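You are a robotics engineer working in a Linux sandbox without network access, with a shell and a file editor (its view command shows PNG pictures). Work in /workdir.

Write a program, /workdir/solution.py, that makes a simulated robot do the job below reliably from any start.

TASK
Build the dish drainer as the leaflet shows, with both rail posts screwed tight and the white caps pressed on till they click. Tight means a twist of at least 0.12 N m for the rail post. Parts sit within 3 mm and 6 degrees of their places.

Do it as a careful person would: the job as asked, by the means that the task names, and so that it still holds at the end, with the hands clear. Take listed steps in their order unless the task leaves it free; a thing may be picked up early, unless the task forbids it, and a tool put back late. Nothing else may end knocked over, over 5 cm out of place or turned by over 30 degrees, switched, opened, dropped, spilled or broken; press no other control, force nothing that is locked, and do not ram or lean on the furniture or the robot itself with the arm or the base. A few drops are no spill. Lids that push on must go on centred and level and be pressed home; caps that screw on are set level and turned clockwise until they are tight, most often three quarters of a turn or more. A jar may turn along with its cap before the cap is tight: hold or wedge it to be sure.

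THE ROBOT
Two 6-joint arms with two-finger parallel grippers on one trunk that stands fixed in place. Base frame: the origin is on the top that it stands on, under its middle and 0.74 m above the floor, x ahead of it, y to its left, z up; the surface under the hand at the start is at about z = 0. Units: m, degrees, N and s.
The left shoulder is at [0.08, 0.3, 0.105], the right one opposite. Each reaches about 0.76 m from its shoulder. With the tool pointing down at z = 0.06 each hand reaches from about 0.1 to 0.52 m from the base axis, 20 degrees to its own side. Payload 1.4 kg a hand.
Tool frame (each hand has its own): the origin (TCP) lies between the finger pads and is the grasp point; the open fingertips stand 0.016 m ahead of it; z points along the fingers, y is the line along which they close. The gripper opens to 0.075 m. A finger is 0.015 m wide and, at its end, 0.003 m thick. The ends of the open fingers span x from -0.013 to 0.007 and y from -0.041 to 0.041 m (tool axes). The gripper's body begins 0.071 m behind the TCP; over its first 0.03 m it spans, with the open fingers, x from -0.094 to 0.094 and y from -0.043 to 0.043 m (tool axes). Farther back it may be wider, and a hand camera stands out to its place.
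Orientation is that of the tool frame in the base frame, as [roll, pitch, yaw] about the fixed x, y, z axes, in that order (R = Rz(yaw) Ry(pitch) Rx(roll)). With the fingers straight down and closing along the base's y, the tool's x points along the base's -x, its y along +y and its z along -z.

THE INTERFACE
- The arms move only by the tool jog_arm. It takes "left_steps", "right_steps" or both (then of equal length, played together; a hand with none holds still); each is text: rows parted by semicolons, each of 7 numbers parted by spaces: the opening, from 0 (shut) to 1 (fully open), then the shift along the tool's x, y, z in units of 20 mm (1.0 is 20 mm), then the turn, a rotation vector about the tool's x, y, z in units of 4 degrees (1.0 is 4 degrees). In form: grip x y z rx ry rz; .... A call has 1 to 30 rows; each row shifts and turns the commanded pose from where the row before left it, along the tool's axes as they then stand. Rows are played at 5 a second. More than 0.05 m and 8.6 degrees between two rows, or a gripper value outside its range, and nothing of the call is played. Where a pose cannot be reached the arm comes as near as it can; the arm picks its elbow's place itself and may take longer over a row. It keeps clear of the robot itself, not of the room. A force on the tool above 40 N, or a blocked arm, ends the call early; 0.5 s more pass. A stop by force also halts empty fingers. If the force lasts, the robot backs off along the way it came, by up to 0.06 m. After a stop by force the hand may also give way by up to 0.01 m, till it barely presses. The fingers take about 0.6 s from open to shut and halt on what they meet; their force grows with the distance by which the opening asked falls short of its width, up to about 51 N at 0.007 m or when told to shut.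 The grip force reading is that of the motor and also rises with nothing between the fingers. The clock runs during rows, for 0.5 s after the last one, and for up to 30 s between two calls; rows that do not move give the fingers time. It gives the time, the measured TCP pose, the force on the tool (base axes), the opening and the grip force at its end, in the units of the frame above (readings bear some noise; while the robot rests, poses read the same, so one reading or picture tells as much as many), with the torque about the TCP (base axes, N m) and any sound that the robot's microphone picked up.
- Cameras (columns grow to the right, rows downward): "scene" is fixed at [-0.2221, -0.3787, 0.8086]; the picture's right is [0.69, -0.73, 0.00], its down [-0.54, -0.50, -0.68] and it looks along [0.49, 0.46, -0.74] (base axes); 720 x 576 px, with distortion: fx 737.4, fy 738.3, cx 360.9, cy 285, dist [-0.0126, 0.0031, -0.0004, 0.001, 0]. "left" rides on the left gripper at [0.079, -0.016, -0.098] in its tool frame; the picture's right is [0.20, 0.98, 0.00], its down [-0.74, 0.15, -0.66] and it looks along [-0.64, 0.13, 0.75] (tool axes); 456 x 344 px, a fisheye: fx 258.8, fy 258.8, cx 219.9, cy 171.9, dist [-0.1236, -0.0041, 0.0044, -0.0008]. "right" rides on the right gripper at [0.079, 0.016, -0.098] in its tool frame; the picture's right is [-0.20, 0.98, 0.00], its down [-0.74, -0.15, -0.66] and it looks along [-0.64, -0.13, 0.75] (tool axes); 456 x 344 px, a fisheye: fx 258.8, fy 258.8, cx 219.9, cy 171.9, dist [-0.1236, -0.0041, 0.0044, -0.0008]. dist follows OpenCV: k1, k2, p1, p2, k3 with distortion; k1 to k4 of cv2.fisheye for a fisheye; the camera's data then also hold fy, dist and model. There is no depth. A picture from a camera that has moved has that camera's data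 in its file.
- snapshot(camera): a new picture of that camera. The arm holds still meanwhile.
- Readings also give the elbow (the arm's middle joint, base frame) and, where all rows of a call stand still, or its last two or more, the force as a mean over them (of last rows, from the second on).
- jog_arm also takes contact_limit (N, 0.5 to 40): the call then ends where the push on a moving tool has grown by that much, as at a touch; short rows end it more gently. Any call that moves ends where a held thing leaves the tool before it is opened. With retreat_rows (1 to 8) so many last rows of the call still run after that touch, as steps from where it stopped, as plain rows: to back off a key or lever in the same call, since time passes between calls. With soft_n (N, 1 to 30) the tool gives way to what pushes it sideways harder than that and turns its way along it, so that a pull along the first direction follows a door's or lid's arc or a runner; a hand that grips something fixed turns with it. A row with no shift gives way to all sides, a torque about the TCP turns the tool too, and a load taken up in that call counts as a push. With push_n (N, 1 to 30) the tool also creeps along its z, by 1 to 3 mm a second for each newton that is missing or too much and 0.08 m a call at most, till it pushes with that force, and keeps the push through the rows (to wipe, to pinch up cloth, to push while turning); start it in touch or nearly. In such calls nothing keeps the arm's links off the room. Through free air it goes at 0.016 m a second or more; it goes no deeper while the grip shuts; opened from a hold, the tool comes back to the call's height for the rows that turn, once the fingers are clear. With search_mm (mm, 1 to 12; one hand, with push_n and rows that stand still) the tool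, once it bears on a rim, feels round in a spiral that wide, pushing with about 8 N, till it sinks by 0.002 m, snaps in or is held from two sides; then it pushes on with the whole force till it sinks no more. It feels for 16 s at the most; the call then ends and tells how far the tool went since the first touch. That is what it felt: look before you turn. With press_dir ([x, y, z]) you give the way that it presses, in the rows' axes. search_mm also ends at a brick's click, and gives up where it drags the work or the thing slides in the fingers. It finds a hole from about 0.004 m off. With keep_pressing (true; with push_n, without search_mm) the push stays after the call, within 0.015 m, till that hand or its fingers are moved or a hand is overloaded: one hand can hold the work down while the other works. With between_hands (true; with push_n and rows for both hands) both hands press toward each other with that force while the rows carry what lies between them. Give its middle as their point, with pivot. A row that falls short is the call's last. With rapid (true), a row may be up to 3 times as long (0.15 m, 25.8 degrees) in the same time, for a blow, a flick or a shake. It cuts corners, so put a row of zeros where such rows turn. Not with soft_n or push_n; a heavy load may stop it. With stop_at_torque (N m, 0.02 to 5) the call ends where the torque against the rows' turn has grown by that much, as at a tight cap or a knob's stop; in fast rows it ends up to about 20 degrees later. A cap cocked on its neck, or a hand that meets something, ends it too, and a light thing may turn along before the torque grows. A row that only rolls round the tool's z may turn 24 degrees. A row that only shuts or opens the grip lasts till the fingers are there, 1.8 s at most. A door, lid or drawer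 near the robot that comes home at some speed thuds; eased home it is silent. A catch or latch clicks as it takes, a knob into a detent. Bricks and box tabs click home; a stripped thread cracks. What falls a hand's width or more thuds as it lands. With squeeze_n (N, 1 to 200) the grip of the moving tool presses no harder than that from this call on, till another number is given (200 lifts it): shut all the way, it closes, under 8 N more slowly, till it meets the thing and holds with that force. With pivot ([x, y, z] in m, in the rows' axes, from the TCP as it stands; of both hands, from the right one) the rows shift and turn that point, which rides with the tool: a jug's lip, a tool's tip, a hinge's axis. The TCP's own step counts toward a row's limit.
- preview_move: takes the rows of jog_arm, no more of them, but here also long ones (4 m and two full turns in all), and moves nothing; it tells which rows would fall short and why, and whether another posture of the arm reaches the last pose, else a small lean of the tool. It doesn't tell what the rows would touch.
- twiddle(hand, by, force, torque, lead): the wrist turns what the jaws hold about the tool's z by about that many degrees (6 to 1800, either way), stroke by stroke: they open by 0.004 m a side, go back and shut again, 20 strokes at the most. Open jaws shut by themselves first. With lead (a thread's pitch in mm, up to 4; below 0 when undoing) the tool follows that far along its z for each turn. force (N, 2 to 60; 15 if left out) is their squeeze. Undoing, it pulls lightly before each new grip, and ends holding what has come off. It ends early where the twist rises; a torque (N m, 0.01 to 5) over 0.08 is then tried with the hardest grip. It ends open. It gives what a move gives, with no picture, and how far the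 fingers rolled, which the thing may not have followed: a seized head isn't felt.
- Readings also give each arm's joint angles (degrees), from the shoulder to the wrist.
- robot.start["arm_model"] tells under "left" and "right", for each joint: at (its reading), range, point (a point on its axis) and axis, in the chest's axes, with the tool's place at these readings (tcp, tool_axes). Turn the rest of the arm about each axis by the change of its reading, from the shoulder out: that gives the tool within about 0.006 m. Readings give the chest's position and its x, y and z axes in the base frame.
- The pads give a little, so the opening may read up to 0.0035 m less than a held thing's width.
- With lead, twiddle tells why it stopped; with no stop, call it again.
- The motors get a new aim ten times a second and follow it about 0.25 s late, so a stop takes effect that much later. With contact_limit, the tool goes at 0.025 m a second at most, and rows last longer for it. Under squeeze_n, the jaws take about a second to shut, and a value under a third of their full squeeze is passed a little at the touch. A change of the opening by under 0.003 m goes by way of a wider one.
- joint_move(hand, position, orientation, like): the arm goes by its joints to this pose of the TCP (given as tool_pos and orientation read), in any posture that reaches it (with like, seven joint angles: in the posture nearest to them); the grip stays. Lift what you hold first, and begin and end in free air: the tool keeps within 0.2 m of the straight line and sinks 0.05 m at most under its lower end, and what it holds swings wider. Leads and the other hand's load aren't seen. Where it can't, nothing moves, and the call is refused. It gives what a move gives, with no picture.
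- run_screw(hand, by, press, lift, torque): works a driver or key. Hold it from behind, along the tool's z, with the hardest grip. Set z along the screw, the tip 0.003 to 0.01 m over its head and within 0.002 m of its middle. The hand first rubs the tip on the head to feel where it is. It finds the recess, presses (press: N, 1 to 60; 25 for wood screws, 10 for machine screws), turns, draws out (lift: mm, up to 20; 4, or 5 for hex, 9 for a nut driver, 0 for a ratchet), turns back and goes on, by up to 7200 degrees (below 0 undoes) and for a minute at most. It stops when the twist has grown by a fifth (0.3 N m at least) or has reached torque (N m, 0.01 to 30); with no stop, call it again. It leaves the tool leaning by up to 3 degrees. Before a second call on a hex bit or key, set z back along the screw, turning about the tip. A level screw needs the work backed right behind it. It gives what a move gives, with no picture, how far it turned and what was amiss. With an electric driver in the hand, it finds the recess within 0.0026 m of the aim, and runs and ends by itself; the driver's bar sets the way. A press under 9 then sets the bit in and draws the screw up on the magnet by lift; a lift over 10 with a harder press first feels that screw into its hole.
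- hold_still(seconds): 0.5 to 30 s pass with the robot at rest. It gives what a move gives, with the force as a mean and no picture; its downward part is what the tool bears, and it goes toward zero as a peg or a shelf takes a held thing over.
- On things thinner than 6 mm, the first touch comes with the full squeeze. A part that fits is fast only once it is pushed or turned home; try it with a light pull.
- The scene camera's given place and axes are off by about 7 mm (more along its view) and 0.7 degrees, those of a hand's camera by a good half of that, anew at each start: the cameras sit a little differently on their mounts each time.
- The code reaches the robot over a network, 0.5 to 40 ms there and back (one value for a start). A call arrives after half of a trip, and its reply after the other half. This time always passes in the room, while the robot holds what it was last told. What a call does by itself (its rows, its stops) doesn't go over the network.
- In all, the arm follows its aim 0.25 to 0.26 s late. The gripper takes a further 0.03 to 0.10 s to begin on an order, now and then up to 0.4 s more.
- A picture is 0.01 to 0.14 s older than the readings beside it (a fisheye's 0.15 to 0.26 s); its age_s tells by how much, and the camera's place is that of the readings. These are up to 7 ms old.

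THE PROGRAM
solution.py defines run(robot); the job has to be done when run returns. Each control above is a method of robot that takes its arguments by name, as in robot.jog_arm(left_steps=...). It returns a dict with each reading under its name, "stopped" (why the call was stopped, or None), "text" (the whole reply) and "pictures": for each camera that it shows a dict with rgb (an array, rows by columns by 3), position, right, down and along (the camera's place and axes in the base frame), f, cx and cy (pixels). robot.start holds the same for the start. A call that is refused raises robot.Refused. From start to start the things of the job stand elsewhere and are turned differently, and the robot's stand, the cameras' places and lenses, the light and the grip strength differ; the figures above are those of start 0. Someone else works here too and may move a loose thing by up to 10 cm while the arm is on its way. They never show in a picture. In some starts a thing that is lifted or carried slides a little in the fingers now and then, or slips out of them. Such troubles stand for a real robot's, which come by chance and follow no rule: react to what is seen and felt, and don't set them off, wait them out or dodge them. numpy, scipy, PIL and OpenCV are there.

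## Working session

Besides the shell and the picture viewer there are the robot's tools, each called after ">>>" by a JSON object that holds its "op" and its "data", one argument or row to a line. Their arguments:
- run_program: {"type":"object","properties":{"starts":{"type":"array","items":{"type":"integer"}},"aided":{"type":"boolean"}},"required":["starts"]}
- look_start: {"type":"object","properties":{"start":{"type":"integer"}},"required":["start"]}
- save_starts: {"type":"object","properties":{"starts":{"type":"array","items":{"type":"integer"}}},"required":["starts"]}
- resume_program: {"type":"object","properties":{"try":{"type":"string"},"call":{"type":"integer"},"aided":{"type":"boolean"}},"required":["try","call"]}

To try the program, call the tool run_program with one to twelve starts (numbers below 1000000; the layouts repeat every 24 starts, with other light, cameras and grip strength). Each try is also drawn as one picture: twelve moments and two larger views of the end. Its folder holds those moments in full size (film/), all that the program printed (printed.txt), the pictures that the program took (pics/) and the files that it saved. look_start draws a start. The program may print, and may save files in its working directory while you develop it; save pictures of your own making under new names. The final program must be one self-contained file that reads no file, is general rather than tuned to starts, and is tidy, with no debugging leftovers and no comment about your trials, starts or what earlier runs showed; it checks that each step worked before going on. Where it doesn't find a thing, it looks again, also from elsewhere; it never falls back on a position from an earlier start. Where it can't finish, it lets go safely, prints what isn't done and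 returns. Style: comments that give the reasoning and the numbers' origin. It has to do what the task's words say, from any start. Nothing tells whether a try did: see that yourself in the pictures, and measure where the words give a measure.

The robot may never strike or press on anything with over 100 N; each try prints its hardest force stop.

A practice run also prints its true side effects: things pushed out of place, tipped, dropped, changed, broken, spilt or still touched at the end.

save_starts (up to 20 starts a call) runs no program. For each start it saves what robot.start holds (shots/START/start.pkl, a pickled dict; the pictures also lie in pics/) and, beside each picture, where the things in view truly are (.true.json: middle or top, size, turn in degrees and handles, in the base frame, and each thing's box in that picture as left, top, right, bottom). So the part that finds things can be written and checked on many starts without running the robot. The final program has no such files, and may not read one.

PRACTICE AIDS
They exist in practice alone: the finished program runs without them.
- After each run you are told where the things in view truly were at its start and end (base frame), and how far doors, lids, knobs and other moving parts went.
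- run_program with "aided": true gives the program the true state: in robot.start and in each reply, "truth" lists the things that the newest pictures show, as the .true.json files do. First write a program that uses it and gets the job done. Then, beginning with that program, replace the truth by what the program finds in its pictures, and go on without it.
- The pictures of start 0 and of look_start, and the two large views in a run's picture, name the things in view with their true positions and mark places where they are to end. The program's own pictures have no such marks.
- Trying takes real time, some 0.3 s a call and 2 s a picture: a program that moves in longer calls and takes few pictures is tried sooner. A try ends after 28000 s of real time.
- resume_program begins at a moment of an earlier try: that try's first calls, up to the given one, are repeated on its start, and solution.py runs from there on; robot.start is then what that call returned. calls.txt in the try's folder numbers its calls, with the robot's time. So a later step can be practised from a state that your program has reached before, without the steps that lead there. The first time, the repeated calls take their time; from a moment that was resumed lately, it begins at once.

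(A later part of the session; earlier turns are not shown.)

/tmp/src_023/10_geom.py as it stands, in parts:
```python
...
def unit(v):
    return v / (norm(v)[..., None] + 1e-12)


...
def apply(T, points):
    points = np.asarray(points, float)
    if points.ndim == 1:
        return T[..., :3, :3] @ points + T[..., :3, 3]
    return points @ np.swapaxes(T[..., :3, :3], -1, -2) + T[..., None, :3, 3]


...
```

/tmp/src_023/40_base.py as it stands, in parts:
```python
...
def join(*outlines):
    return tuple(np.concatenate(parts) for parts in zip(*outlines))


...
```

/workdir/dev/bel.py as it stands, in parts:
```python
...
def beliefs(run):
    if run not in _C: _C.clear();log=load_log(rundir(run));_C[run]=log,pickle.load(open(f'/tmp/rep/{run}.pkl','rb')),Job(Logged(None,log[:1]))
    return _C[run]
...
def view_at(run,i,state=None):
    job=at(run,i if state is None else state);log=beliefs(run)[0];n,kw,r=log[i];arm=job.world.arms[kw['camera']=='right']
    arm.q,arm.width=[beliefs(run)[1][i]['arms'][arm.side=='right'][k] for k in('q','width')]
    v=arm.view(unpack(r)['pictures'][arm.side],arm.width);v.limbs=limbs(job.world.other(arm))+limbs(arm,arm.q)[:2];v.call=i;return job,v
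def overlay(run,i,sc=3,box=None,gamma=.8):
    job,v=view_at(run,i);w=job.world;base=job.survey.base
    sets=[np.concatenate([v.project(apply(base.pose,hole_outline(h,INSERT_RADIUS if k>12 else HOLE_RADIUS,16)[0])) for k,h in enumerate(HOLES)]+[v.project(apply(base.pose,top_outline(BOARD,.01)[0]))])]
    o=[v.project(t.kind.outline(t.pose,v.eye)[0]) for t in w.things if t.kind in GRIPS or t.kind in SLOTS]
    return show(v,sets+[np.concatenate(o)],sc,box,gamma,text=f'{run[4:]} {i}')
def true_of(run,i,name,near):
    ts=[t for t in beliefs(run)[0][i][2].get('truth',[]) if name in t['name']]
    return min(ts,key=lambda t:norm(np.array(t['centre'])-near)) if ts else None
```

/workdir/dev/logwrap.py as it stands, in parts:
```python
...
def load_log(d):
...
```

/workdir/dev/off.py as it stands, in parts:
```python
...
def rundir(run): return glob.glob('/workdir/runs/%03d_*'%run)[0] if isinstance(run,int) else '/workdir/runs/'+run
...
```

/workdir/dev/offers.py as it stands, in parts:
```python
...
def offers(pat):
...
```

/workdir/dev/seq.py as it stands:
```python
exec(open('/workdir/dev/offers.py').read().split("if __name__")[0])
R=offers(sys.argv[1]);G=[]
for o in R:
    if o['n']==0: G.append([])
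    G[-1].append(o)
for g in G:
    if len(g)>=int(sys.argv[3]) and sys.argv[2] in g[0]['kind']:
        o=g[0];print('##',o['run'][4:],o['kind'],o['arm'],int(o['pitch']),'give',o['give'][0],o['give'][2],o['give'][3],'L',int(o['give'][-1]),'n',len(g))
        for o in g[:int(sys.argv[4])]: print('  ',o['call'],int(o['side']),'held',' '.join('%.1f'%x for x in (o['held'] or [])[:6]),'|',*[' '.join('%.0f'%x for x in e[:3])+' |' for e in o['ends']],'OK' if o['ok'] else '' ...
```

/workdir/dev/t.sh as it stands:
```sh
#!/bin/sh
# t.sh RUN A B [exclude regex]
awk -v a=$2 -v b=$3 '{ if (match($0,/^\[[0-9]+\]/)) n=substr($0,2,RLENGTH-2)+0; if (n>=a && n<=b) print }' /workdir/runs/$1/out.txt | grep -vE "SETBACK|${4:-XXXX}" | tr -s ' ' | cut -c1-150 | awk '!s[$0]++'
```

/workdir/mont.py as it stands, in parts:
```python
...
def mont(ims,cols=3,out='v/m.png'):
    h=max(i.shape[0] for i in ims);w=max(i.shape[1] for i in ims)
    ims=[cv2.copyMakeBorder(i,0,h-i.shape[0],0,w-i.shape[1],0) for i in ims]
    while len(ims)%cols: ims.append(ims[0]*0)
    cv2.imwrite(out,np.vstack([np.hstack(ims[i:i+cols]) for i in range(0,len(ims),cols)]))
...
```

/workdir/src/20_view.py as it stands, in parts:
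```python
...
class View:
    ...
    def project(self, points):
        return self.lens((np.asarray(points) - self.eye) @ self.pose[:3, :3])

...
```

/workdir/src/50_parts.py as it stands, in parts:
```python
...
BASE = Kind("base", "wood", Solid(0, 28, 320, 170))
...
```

View /workdir/v/m.png

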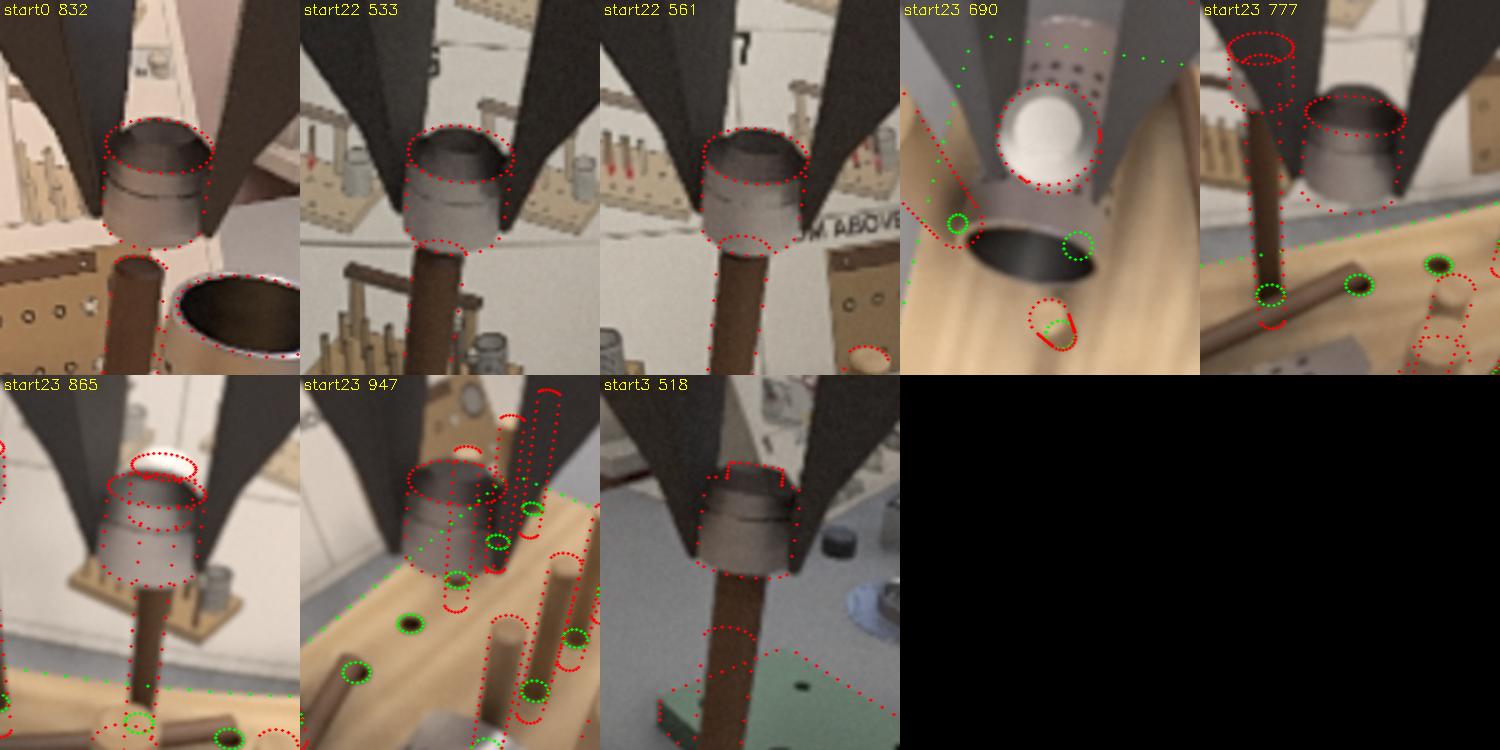

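```bash
cd /workdir && dev/t.sh 024_start3 470 500 'settle|  base' ; echo; dev/t.sh 024_start22 524 546 'settle [1-4]|  base'; grep -h -A0 'pressed' runs/024_*/out.txt | grep True | tr -s ' '
```

```text
[470] held 0.61 [2.14 0.66 0.03] [ 0. -0.01 -3. ]
[470] offer side 1 (-3.5, 0) give [-1.21 -0.07 3.22] [7.04 5.94] lever 10.00
[477] end [-4.25 0.55 -0.44] [-11.75 0.23] [-6.22 -0.11 3.6 ]
[478] end [17.23 0.37 -5.17] [-14.5 -0.31] [-7.94 0.74 4.4 ]
[479] end [ 5.9 0.82 -10.62] [-1.31 -0.36] [-2.64 0.77 4.8 ]
[480] pressed 6.00 [-4.65 4.23 0.32] [-0.11 -0.12] [ 1.5 -1.4 1.2] False
[481] pressed 15.00 [-6.05 3.46 0.28] [0.48 0.32] [ 1.8 -3.5 2.2] False
[482] pressed 22.00 [-6.15 4.23 0.3 ] [-0.08 0.15] [ 0.6 -1.9 3.6] False
Setback: the cap has not clicked.
[486] cap right pitch 26.00 cost 4.70 [313.29 -23.55 142. ] to [313.29 -23.55 142. ] t 717.30
[488] sight cap 0.63 [305.26 -17.68 141.99] [-6.26 5.75] [-0. 0.01]
[491] cap left pitch 34.00 cost 4.16 [305.26 -17.68 141.99] to [311.52 -23.43 142. ] t 797.80
[493] sight cap 0.34 [303.82 -16.68 141.99] [-1.2 1. ] [-0. 0.01]
Setback: the cap does not show where it was.
[493] locate cap [305.02 -17.68 141.99]

[526] at [2.28 0.62 0.39] tips 0.66 [3.1 2.8 8.8]
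[527] gripped 19.60 54.80
[530] held 0.76 [ 3.02 1.13 -0.56] [-0. 0. -5.98]
[530] offer side 1 (-3.5, 0) give [-0.78 0.16 2.72] [7.12 5.56] lever 9.47
Setback: the left hand cannot reach there.
[530] cap left pitch 20.25 cost 4.36 [439.46 157.85 166.24] to [438.02 163.99 142. ] t 896.10
[533] held 0.71 [ 0.11 0.03 -0.6 ] [-0. -0. 0.03]
[533] offer side -1 (-3.5, 0) give [ 2.99 -0.21 4.25] [6.36 5.48] lever 9.36
[534] settle 0 [3.97 2.13 1.14] [ 0.52 0.59 -0.89 0.21 -0.1 -0.08]
[540] end [-5.27 -0.5 -5.02] [-11.64 0.07] [ 3.33 -1.4 1.8 ]
[541] end [10.42 0.74 -9.24] [-12.3 -0.08] [-5.69 -0.99 -0.9 ]
[542] end [ 6.09 -3.22 -11.68] [-1.69 0.6 ] [0.98 0.23 8.5 ]
[543] pressed 6.00 [ 5.93 -7.62 0.42] [-0.93 0.21] [-2.9 0.6 5.9] True
[545] cap left pitch 26.00 cost 3.33 [115.62 -43.43 8.99] to [437.75 99.57 142. ] t 916.80
[842] pressed 6.00 [ 6.39 -7.84 -0.43] [-0.26 0.29] [2. 0.5 8. ] True
[645] pressed 6.00 [3.65 2.77 0.38] [-0.43 -0.31] [-2.2 -1.1 4.4] True
[668] pressed 22.00 [ 3.26 4.01 -0.11] [-1.05 -1.25] [-0.3 -0.2 5.9] True
[691] pressed 6.00 [-4.98 -4.15 -1.02] [-0.41 -0.88] [2.4 2.4 2.8] True
[543] pressed 6.00 [ 5.93 -7.62 0.42] [-0.93 0.21] [-2.9 0.6 5.9] True
[569] pressed 6.00 [ 9.31 -5.27 -0.78] [-0.73 0.2 ] [ 2.4 -1. 10.1] True
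[593] pressed 6.00 [-1.22 -0.72 1.02] [-1. 1.07] [ 1.3 -1.4 4.2] True
[653] pressed 6.00 [-1.15 -0.22 -3.17] [-0.5 -0.08] [-0.2 0.9 7.6] True
[674] pressed 6.00 [-0.7 -0.95 -2.21] [-0.5 0.03] [ 1.2 -0.3 9.2] True
[454] pressed 6.00 [-1.47 1.53 -2.99] [-0.29 0.39] [ 2.1 -1.9 4.5] True
[841] pressed 6.00 [ 2. -4.4 2.03] [-0.78 1.47] [ 2.3 -1.8 2.8] True
[881] pressed 6.00 [-0.34 -5.03 1.44] [-0.59 1.19] [ 3.1 -2.7 5. ] True
```

```bash
cd /workdir && cat > /tmp/a.py <<'E'
exec(open('/workdir/dev/off.py').read())
for r in ('024_start3','024_start23','024_start9','024_start22','024_start17'):
    print(r,[(i,n[:4],x.get('heard')) for i,(n,kw,x) in enumerate(load_log(rundir(r))) if isinstance(x,dict) and x.get('heard')])
log=load_log(rundir('024_start3'))
for i in (452,453,454,479,480,481): print(i,log[i][2]['clock'],[ (t['centre'],t['tilt']) for t in log[i][2]['truth'] if 'glass' in t['name']])
print(log[454][2]['text'][-400:])
E
python3 /tmp/a.py; tail -c 1500 runs/024_start3/printed.txt; ls runs/024_start3 | head -30; dev/t.sh 024_start23 660 692 'settle|  base'
```

```text
024_start3 [(453, 'jog_', 'snap'), (515, 'jog_', 'snap'), (617, 'jog_', 'pop')]
024_start23 [(652, 'jog_', 'snap'), (673, 'jog_', 'snap')]
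024_start9 [(841, 'jog_', 'snap'), (880, 'jog_', 'snap')]
024_start22 [(542, 'jog_', 'snap'), (568, 'jog_', 'snap'), (593, 'jog_', 'snap')]
024_start17 [(644, 'jog_', 'snap'), (668, 'jog_', 'snap'), (691, 'jog_', 'snap')]
452 744.5 [([0.395, 0.042, 0.077], 8), ([0.324, -0.027, 0.078], 0), ([0.325, 0.038, 0.078], 0)]
453 746.4 [([0.399, 0.038, 0.078], 2), ([0.324, -0.027, 0.078], 0), ([0.325, 0.038, 0.078], 0)]
454 748.8 [([0.4, 0.038, 0.077], 1), ([0.324, -0.027, 0.078], 0), ([0.325, 0.038, 0.078], 0)]
479 783.6 [([0.4, 0.037, 0.078], 0), ([0.322, -0.024, 0.078], 3), ([0.325, 0.038, 0.078], 0)]
480 785.9 [([0.4, 0.037, 0.078], 0), ([0.323, -0.024, 0.078], 3), ([0.325, 0.038, 0.078], 0)]
481 788.2 [([0.4, 0.037, 0.078], 0), ([0.322, -0.025, 0.078], 3), ([0.325, 0.038, 0.078], 0)]
179.8]
right_ft_force: [0.1, 0.0, 2.1]
right_wrist_torque: [-0.06, 0.04, 0.04]
right_gripper_width: 0.0308
right_gripper_force: 0.1
right_joint angles: [-0.5, -25.0, 0.0, 75.4, 79.3, 90.0, -0.2]
right_elbow: [-0.032, -0.2991, 0.3439]
left joints allow a turn about the tool's z of: [120.0, -120.0]
chest position: [-0.0, 0.0001, 0.1051]
chest axes: [[1.0, 0.0, 0.0], [0.0, 1.0, 0.0], [0.0, 0.0, 1.0]]
calls.txt
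film
film.png
log.pkl
out.txt
pics
printed.txt
solution.py
state_102.pkl
state_125.pkl
state_150.pkl
state_173.pkl
state_200.pkl
state_222.pkl
state_245.pkl
state_265.pkl
state_289.pkl
state_312.pkl
state_335.pkl
state_366.pkl
state_387.pkl
state_410.pkl
state_431.pkl
state_455.pkl
state_46.pkl
state_578.pkl
state_72.pkl
[662] at [-0.44 -1.05 1.09] tips 0.10 [ 0.2 -0.5 6.2]
[663] gripped 19.70 56.50
[666] held 0.36 [ 2.34 0.3 -0.54] [ 0. 0. -1.5]
[666] offer side 1 (-3.5, 0) give [-0.9 -0.07 2.16] [7.48 5.12] lever 11.83
[671] end [-2.08 0.24 -2.55] [-11.65 0.18] [-4.76 -0.19 3.4 ]
[672] end [16.22 1.02 -7.56] [-13.56 -0.03] [-6.02 -0.04 3.3 ]
[673] end [ 1.31 0.78 -13.84] [0.29 0.17] [-3.15 -0.56 5.3 ]
[674] pressed 6.00 [-0.7 -0.95 -2.21] [-0.5 0.03] [ 1.2 -0.3 9.2] True
[676] cap left pitch -30.00 cost 3.63 [ 62.36 -51.25 8.98] to [324.77 181.41 142. ] t 1220.40
[679] sight cap 0.80 [ 62.48 -50.54 9. ] [0.11 0.71] [-0.01 -0.01]
[686] at [-1.25 2.06 2.39] tips 3.79 [ 1.7 -1.3 4.9]
[687] gripped 19.70 57.00
[690] held 0.68 [3.05 0.19 0.42] [-0. 0.01 -0.03]
[690] offer side -1 (-3.5, 0) give [-1.66 -0.66 2.64] [3.58 6.43] lever 10.52
```

```bash
cd /workdir && cat > /tmp/a.py <<'E'
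exec(open('/workdir/dev/off.py').read());exec(open('/workdir/dev/bel.py').read())
r='024_start3';log=beliefs(r)[0]
ims=[]
for i in [i for i in range(470,516) if log[i][0]=='snapshot']:
    job,v=view_at(r,i);c=v.project(np.array([.31,-.02,.14]));ims.append(overlay(r,i,3,(*(c-50),*(c+50))))
mont(ims[:10],5)
E
python3 /tmp/a.py; dev/t.sh 024_start3 500 518 'settle|  base'
```

```text
[503] sight cap 0.89 [306.34 -17.9 141.98] [0.55 0.16] [-0.01 0.01]
[505] cap left pitch 42.00 cost 4.49 [306.34 -17.9 141.98] to [312.06 -23.81 142. ] t 822.10
[507] sight cap 0.43 [305.92 -19.02 141.84] [-0.13 -2.01] [-1.51 5.58]
[514] at [ 0.64 0.07 -1.06] tips -1.62 [ 2.1 -3.2 1.3]
[515] gripped 19.80 53.90
[518] held 0.48 [0.11 0.03 0.62] [-0. 0. 0.01]
[518] offer side 1 (-3.5, 0) give [-2.8 -0.6 4.67] [6.02 5.93] lever 9.12
```

View /workdir/v/m.png

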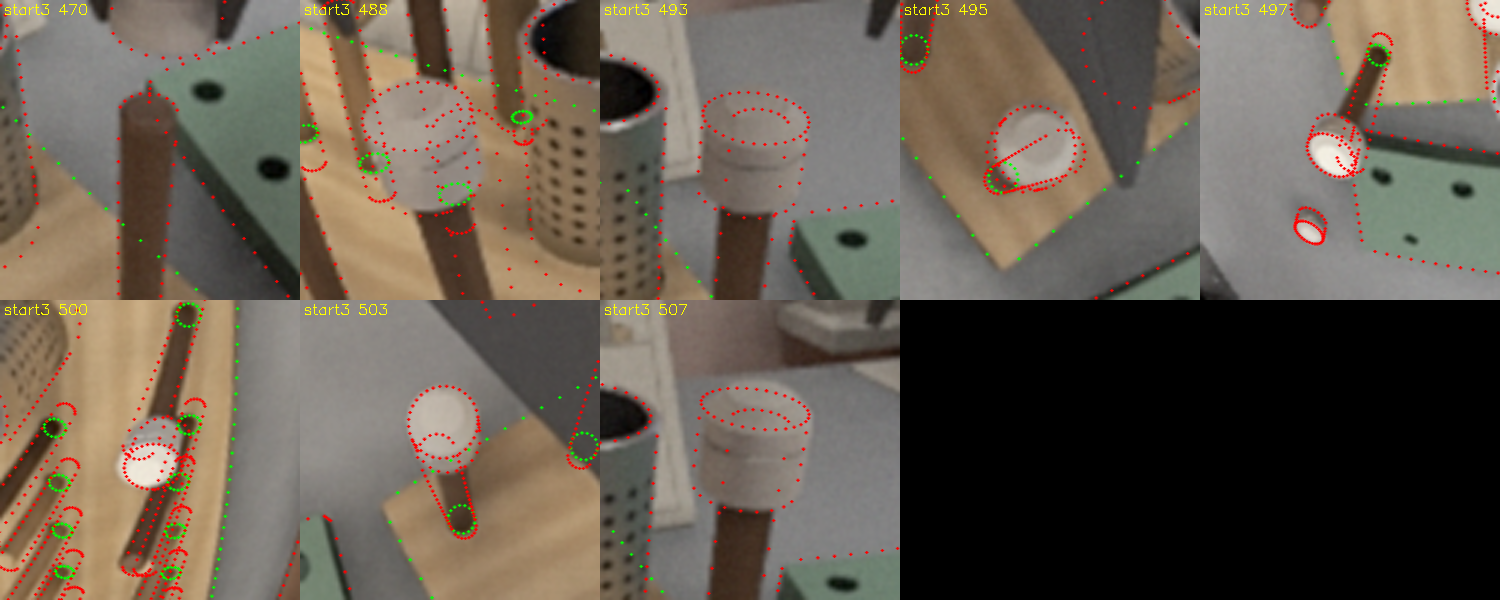

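```bash
cd /workdir && cat > /tmp/a.py <<'E'
exec(open('/workdir/dev/off.py').read());exec(open('/workdir/dev/bel.py').read())
exec(open('/workdir/dev/offers.py').read().split("if __name__")[0])
D=[];f=lambda v:' '.join('%.1f'%x for x in v)
for o in offers('024_*'):
    if o['n'] or 'peg' not in o['kind'] or 'at' not in o: continue
    run,i=o['run'],o['call'];log,B,_=beliefs(run);k=[j for j,t in enumerate(B[i]['things']) if isinstance(t[3],str)][0]
    s=max(j for j in range(i) if log[j][0]=='snapshot');g=min(j for j in range(s,i) if isinstance(B[j]['things'][k][3],str))
    row=[];tl=[]
    for vi,j in((s,s-1),(s,s),(s,g-1),(s,g),(i,i-1),(i,i)):
        job,v=view_at(run,vi,j);p=job.world.things[k];base=job.survey.base
        tb=[t for q in range(i,0,-1) if isinstance(log[q][2],dict) for t in log[q][2].get('truth',[]) if 'base' in t['name']][0];tp=true_of(run,max(j,vi),p.kind.name,p.middle)
        bm=apply([t[1] for t in B[i]['things'] if t[0]=='BASE'][0],BASE.middle)
        e=(np.array(tp['centre'])-tb['centre'])-(p.middle-bm) if tp else np.full(3,np.nan)
        row.append(e@unit((p.middle-v.eye)*[1,1,0])*1000);tl.append(tp and tp['tilt'])
    D.append(row)
    if abs(row[-1])>3.3: print(run[9:],i,o['kind'][:5],int(o['pitch']),'before/after sight, pre/post grip, pre/post held:',f(row),tl[1:4],'held',f(o['held'][1:4]))
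D=np.array(D);D=D[np.abs(D).max(1)<15];print(D.mean(0),D.std(0))
E
python3 /tmp/a.py | sed 's/before.*held://'
```

```text
0 356 plate 18  -1.8 -8.4 -8.4 -0.2 -9.1 -10.1 [0, 0, 1] held -3.5 0.1 0.7
0 547 plate 34  -2.8 -5.6 -5.6 -1.2 -6.6 -7.2 [0, 0, 0] held -1.3 1.4 0.8
0 628 plate 42  -2.7 -5.3 -5.3 -1.4 -5.6 -5.9 [0, 0, 1] held -0.3 1.5 0.8
17 281 plate 26  -5.5 -3.9 -3.9 -6.3 -2.8 -3.3 [0, 0, 0] held -1.0 -0.0 0.1
17 319 plate 42  -1.9 -8.3 -8.3 -2.4 -8.8 -8.5 [0, 0, 0] held 0.0 -0.0 0.5
23 354 plate 18  0.5 1.5 1.5 0.7 2.4 4.5 [0, 0, 0] held -2.9 -4.0 -0.1
23 459 glass 26  5.0 2.4 2.4 2.0 3.2 4.2 [8, 8, 7] held -2.8 -2.1 0.3
23 527 glass 42  1.1 -6.6 -6.6 0.8 -5.4 -5.4 [0, 0, 1] held -1.9 8.7 0.8
23 590 glass 18  0.5 0.2 0.2 1.9 1.6 4.1 [0, 0, 0] held -14.1 0.2 -0.5
3 161 plate 26  0.1 1.7 1.7 1.4 -3.4 -3.4 [0, 0, 1] held 2.1 0.3 0.5
3 346 plate 2  3.1 3.2 3.2 3.6 3.4 4.4 [0, 0, 0] held -6.7 -1.3 -0.1
9 369 plate 18  -0.6 -4.4 -4.4 -0.5 -2.9 -3.9 [0, 0, 0] held 1.4 0.2 0.6
9 402 plate 34  -2.1 -4.0 -4.0 -2.2 -4.0 -3.6 [0, 0, 0] held 1.7 -0.1 0.5
9 506 plate 18  0.0 -3.8 -3.8 -0.6 -3.8 -5.6 [10, 10, 11] held -0.4 4.9 0.7
9 773 glass 26  0.6 -1.1 -1.1 0.7 -3.1 -4.4 [0, 0, 0] held -1.4 4.5 -0.9
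[-0.63 -0.51 -0.51 -0.44 -1.36 -1.44] [3.55 3.53 3.53 3.92 2.49 2.57]
```

```bash
cd /workdir && for x in "0 340 356" "0 530 547" "17 305 319" "23 510 527" "9 355 369" "3 335 346"; do set -- $x; dev/t.sh 024_start$1 $2 $3 | grep sight | sed 's/ of the.* \(0\.[0-9]* \[\)/ \1/'; done; cat > /tmp/a.py <<'E'
exec(open('/workdir/dev/off.py').read());exec(open('/workdir/dev/bel.py').read())
ims=[]
for r,i in (('024_start0',356),('024_start17',319),('024_start23',527)):
    log=beliefs(r)[0];s=max(j for j in range(i) if log[j][0]=='snapshot');ims.append(overlay(r,s,2,(90,0,350,240)))
mont(ims,3)
E
python3 /tmp/a.py
```

```text
[342] sight plate peg 0.85 [397.51 65.45 51.66] [2.06 0.46] [-0.01 0.01]
[345] sight plate peg 0.75 [403.31 62.12 51.68] [ 5.72 -3.29] [-0.01 0. ]
[540] sight holder 0.71 [332.37 372.82 11. ] [-3.06 1.86] [ 0.01 -0. ]
[540] sight plate peg 0.92 [329.59 400.23 53.52] [1.41 0.74] [-0. -0.]
[307] sight plate peg 0.88 [367.27 205.28 55.21] [-0.06 -0.14] [ 0.01 -0.01]
[311] sight plate peg 0.92 [372.85 202.09 55.32] [ 5.54 -2.86] [ 0.01 -0.02]
[519] sight holder of the posts nan [ 315.26 -173.22 11.05] [0. 0.] [0.03 0.01]
[519] sight glass peg 0.75 [ 375.94 -166.49 73.47] [ 5.99 -5.06] [0.03 0.02]
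[361] sight holder 0.58 [315.16 371.64 11.03] [ 1.27 -0.24] [0.01 0. ]
[361] sight plate peg 0.76 [224.52 358.61 53.53] [ 2.41 -0.15] [0.02 0.05]
[339] sight holder 0.84 [257.4 384.39 11.4 ] [-0.01 0.24] [-0.17 -0.03]
[339] sight plate peg 0.92 [350.76 393.7 54.17] [ 0. -0.14] [-0.17 -0.03]
```

View /workdir/v/m.png

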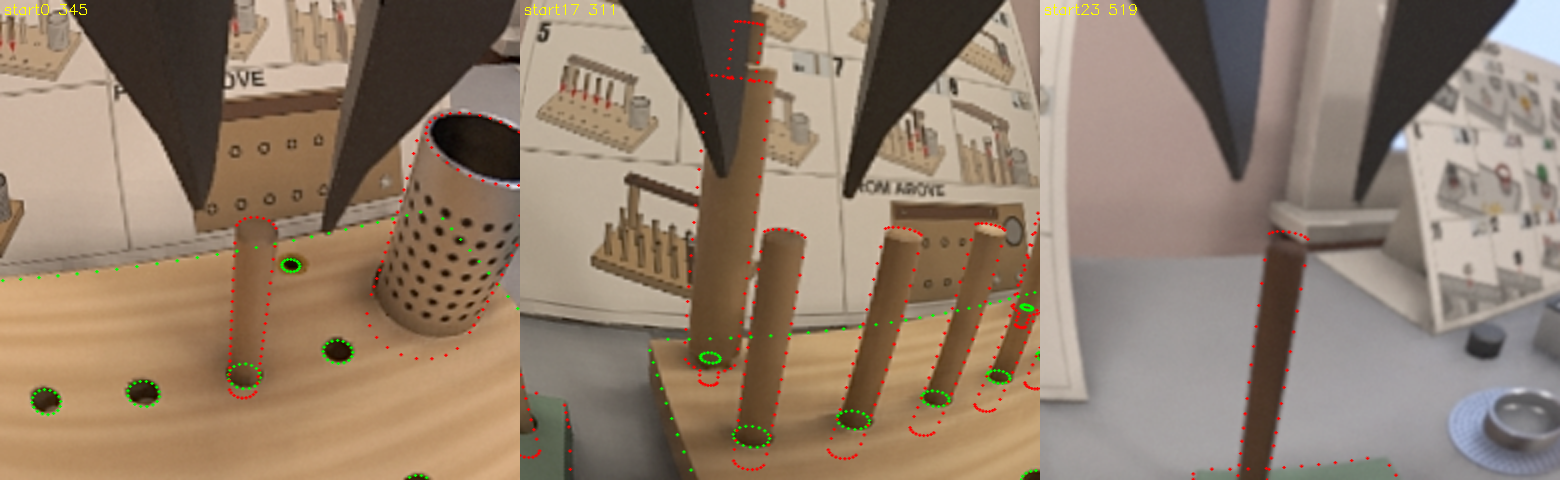

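```bash
cd /workdir && python3 dev/seq.py '024_*' post 1 2; grep -H wiggled runs/024_*/out.txt | sed 's/runs.024_start//; s/.out.txt//' | tr -s ' ' ; python3 dev/seq.py '024_*' cup 1 2
```

```text
## start0 rail post left 42 give -6.92 8.6 7.78 L 108 n 6
   62 -1 held 0.8 0.8 1.8 0.9 -0.0 0.3 | -6 0 -0 | 6 0 -6 | 4 -4 -9 | OK -5 4 4
   78 -1 held 0.8 3.8 -1.5 -0.8 -0.0 -0.4 | -12 2 3 | 5 -1 1 | -2 -2 1 |  
## start0 rail post left 50 give -5.27 8.07 5.38 L 108 n 6
   153 -1 held 0.8 -0.1 4.7 0.6 -0.0 0.1 | -6 2 -0 | 5 -0 -1 | 2 -1 -4 |  
   164 -1 held 0.9 -1.0 -5.6 0.8 0.0 0.3 | -8 3 -2 | 3 -1 -3 | 0 -3 -4 |  
## start17 rail post right 58 give -6.43 13.02 4.74 L 77 n 2
   75 -1 held 0.8 2.8 2.4 -0.6 0.0 -0.2 | -6 -2 -0 | 0 2 -4 | 6 -3 -10 | OK -6 -6 3
   91 -1 held 0.7 -0.1 -6.1 -0.9 -0.0 -0.3 | -3 -2 -4 | -2 1 -4 | 8 -2 -9 |  -7 -8 4
## start17 rail post right 26 give -6.36 6.93 10.66 L 91 n 1
   117 -1 held 0.8 3.5 0.4 0.2 -0.0 0.3 | -4 0 0 | 1 -1 0 | 7 -1 -2 |  
## start17 rail post right 24 give 1.09 2.11 12.7 L 91 n 1
   125 1 held 0.9 -0.7 0.3 -0.1 0.0 0.1 | -3 1 1 | 14 -5 -3 | 4 -0 -11 | OK 3 2 1
## start17 rail post right 26 give -5.68 6.44 10.19 L 93 n 1
   145 -1 held 0.8 2.1 -0.2 -0.3 -0.0 0.1 | -4 0 -0 | 1 -1 -4 | 3 2 -8 | OK -5 -4 5
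## start22 rail post right 26 give -5.66 5.45 11.68 L 92 n 1
   60 -1 held 0.9 2.0 2.1 -0.6 0.0 -0.2 | -7 -1 0 | -0 2 -3 | 1 1 -7 | OK -2 -3 6
## start22 rail post right 26 give 0.26 1.64 12.69 L 92 n 1
   88 1 held 0.9 0.9 2.9 0.2 -0.0 0.1 | -4 1 -1 | 3 0 -5 | 0 -2 -8 | OK 1 1 5
## start23 rail post right 42 give -6.5 9.46 7.06 L 78 n 1
   58 -1 held 0.7 2.8 0.1 0.3 0.0 -0.2 | -5 2 0 | 1 1 -2 | 4 -2 -8 | OK -2 -4 4
## start23 rail post right 26 give 1.33 2.33 12.5 L 93 n 1
   87 1 held 0.8 3.6 0.8 0.3 -0.0 0.1 | -5 -1 2 | 1 -1 -3 | 0 -3 -6 | OK 1 1 6
## start3 rail post left 34 give -6.6 7.68 8.16 L 91 n 1
   61 -1 held 0.8 2.7 0.4 0.9 0.0 0.4 | -5 1 -1 | 4 2 -4 | 2 -2 -9 | OK -3 2 4
## start3 rail post right 34 give -7.07 8.68 9.58 L 92 n 1
   88 -1 held 0.8 2.2 0.8 -0.5 0.0 -0.1 | -4 -1 -0 | 1 4 -5 | 9 1 -8 | OK -6 -5 5
## start9 rail post left 42 give -6.12 7.29 7.28 L 108 n 9
   60 -1 held 0.8 0.9 1.5 0.7 -0.0 0.3 | -4 1 -1 | 4 -1 -5 | 5 -5 -10 | OK -6 3 3
   76 -1 held 0.7 -0.5 -2.5 -0.8 0.0 -0.4 | -6 2 -2 | 6 -4 -2 | 5 -4 -4 |  
## start9 rail post left 45 give -7.83 9.12 8.45 L 107 n 6
   169 -1 held 0.8 0.2 -1.0 0.2 -0.0 -0.1 | -6 0 -1 | 5 1 -2 | 2 1 -3 |  
   181 -1 held 0.7 -0.8 -0.8 0.2 -0.0 0.1 | -7 0 -1 | 6 -1 -3 | 4 -1 -4 |  
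## start9 rail post left 42 give -7.49 8.62 8.34 L 96 n 5
   259 -1 held 0.7 0.6 1.8 1.0 0.0 0.3 | -5 -0 -0 | 6 1 -2 | 6 1 -3 |  
   271 -1 held 0.7 -0.4 -1.1 0.6 -0.0 0.3 | -9 0 2 | 6 1 1 | 6 1 -1 |  
0:[75] wiggled [1.89 3.94 0.82] [-4.59 4.5 5.04]
17:[88] wiggled [-3.05 2.75 -1.18] [-4.89 -5.38 4.7 ]
17:[104] wiggled [-2.18 2.72 0.82] [-5.62 -7.61 6.28]
17:[153] wiggled [0.31 1.71 0.58] [-4.56 -3.87 5.78]
22:[73] wiggled [-1.69 1.75 -0.01] [-1.71 -2.89 6.03]
22:[98] wiggled [-2.5 2.95 -0.13] [0.71 0.99 5.14]
23:[71] wiggled [-2.27 2.17 0.54] [-1.29 -3.76 6. ]
23:[100] wiggled [-0.96 1.87 0.24] [1.09 1.16 7.08]
3:[71] wiggled [1.71 2.81 0.21] [-2.12 2.55 5.11]
3:[101] wiggled [-1.06 2.83 0.39] [-6.11 -5.16 6.35]
9:[73] wiggled [1.58 4.39 0.28] [-5.39 3.68 4.23]
9:[229] wiggled [2.5 8.36 0.38] [ 0.62 -6.66 8.98]
9:[306] wiggled [ 0.94 2.33 -0.4 ] [-6.64 4.28 5.88]
## start0 cutlery cup right 26 give -4.65 4.59 10.78 L 72 n 1
   253 -1 held 0.8 1.6 1.2 -0.5 -0.0 0.1 | -3 -1 -1 | -0 -1 -6 | 1 -1 -18 | OK -2 2 0
## start17 cutlery cup right 26 give -5.05 4.86 10.41 L 71 n 1
   168 -1 held 0.7 2.9 1.5 0.1 -0.0 0.0 | -2 -0 -2 | 1 1 -6 | 1 -1 -17 | OK -1 0 2
## start22 cutlery cup left 18 give 0.5 2.03 8.82 L 69 n 1
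   115 1 held 0.6 2.7 -0.2 -0.5 -0.0 -0.0 | -4 -0 -0 | 4 0 -4 | 0 -1 -13 | OK -3 -1 2
## start23 cutlery cup left 42 give -2.83 3.09 5.53 L 73 n 2
   121 -1 held 0.4 6.0 -0.2 0.2 0.0 -0.1 | -4 -1 -1 | -0 -0 -1 | -4 -1 -5 |  
   131 -1 held 0.4 7.0 -0.2 0.3 0.0 -0.1 | -7 -0 -1 | 6 -1 -2 | 2 -0 -5 |  12 -27 1
## start3 cutlery cup right 18 give -4.24 4.4 12.65 L 96 n 1
   111 -1 held 0.5 -9.5 -4.5 0.7 0.0 0.1 | -5 1 6 | 12 1 -4 | 13 -1 -8 | OK 0 2 7
## start9 cutlery cup right 18 give -4.13 4.46 11.28 L 77 n 1
   346 -1 held 0.6 -0.6 -2.5 -0.1 -0.0 -0.1 | -3 -1 -2 | 8 2 -10 | 10 2 -17 |  -6 -7 1
```

```bash
cd /workdir && cat > /tmp/a.py <<'E'
exec(open('/workdir/dev/off.py').read());exec(open('/workdir/dev/bel.py').read())
ims=[]
for r,i in (('024_start23',121),('024_start3',111),('024_start9',346)):
    log=beliefs(r)[0];s=max(j for j in range(i) if log[j][0]=='snapshot');ims+=[overlay(r,s,1.6,(110,0,330,280)),overlay(r,i,1.6,(110,30,330,310))]
mont(ims[::2]+ims[1::2],3)
E
python3 /tmp/a.py; dev/t.sh 024_start23 102 160 'settle'
```

```text
[104] cutlery cup left pitch 42.00 cost 2.04 [ 158.61 -198.42 49.99] to [325.94 237.13 60. ] t 91.20
[106] sight cutlery cup 0.59 [ 165.13 -208.68 50. ] [ 6.56 -10.23] [-0.05 -0.06]
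[107] cutlery cup left pitch 42.00 cost 2.04 [ 165.13 -208.68 50. ] to [325.94 237.13 60. ] t 214.00
[110] sight cutlery cup 0.59 [ 165.87 -204.98 50.23] [0.72 3.66] [-0.03 -0.02]
[117] at [-0.01 0.48 -1.55] tips 61.56 [0.3 0. 2.9]
[118] gripped 54.80 57.10
[121] base 86 93 3.06 [1.74 0.27] 0.03
[121] held 0.41 [ 6. -0.19 0.23] [ 0.01 -0.11 -3. ]
[121] offer side -1 (-3.5, 0) give [-2.83 -1.94 3.09] [ 5.53 11.21] lever 73.58
[126] end [-3.83 -1.29 -0.7 ] [6.06 0.15] [0.46 1.44 3.3 ]
[127] end [-0.32 -0.41 -1.03] [ 6.45 -0.01] [-2.74 0.53 4.5 ]
[128] end [-4.27 -0.69 -4.78] [1.09 0.01] [-0.01 0.45 8.6 ]
[131] base 87 91 1.13 [0.17 0.24] 0.02
[131] held 0.38 [ 6.96 -0.18 0.3 ] [ 0.01 -0.15 -3.02]
[131] offer side -1 (-6, 0) give [-2.84 -1.89 3.12] [ 5.52 11.18] lever 73.58
[133] end [-6.56 -0.16 -1.36] [ 5.99 -0.01] [ 0.87 -0.97 3. ]
[134] end [ 6.21 -0.94 -1.86] [5.3 0.24] [-2.64 0.26 1.2 ]
[135] end [ 1.59 -0.2 -5.14] [-0.06 -0.15] [1.85 1.55 9.3 ]
[136] pressed 6.00 [ 3.64 -5.81 11.72] [-1.33 1.72] [-2.6 0.5 9.6] False
[137] pressed 15.00 [ 8.8 -16.03 7.92] [-1.56 1.95] [-1.2 -1. 8.3] False
[138] pressed 22.00 [ 12.44 -27.35 0.9 ] [-0.75 1.65] [ 0.2 -1.8 4.5] False
[140] base 74 81 2.53 [-0.84 -1.62] -0.38
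[140] seated 0.36 [ -0.03 -0.08 -11.37] [-0.44 -0.21]
[148] base 75 81 8.78 [-0.66 1.2 ] 0.24
[148] base 60 68 6.41 [-1.07 -0.59] -0.04
[148] base 196 211 3.28 [-0.11 -0.16] -0.09
[148] seated 0.37 [ 0.15 -0.01 -8.94] [ 0.25 -0.12]
Setback: the cutlery cup is not seen to sit in its place.
[148] locate cutlery cup [325.61 236.59 60. ]
[157] base 156 168 1.79 [-0.07 0.14] 0.02
[157] base 43 56 8.53 [-0.1 0.24] 0.05
[157] base 186 205 10.24 [0.38 0.14] 0.11
[157] base 188 201 14.02 [0.45 0.39] 0.08
[157] base 154 166 1.61 [-0.06 -0.01] -0.01
[157] base 45 56 4.68 [-0.08 0.12] 0.01
[157] base 185 204 3.75 [0.1 0.03] 0.03
[157] base 188 201 6.83 [0.19 0.19] 0.03
[157] sight cutlery cup 0.52 [327.64 234.53 59.74] [2.05 2.1 ] [-0.2 -5.97]
```

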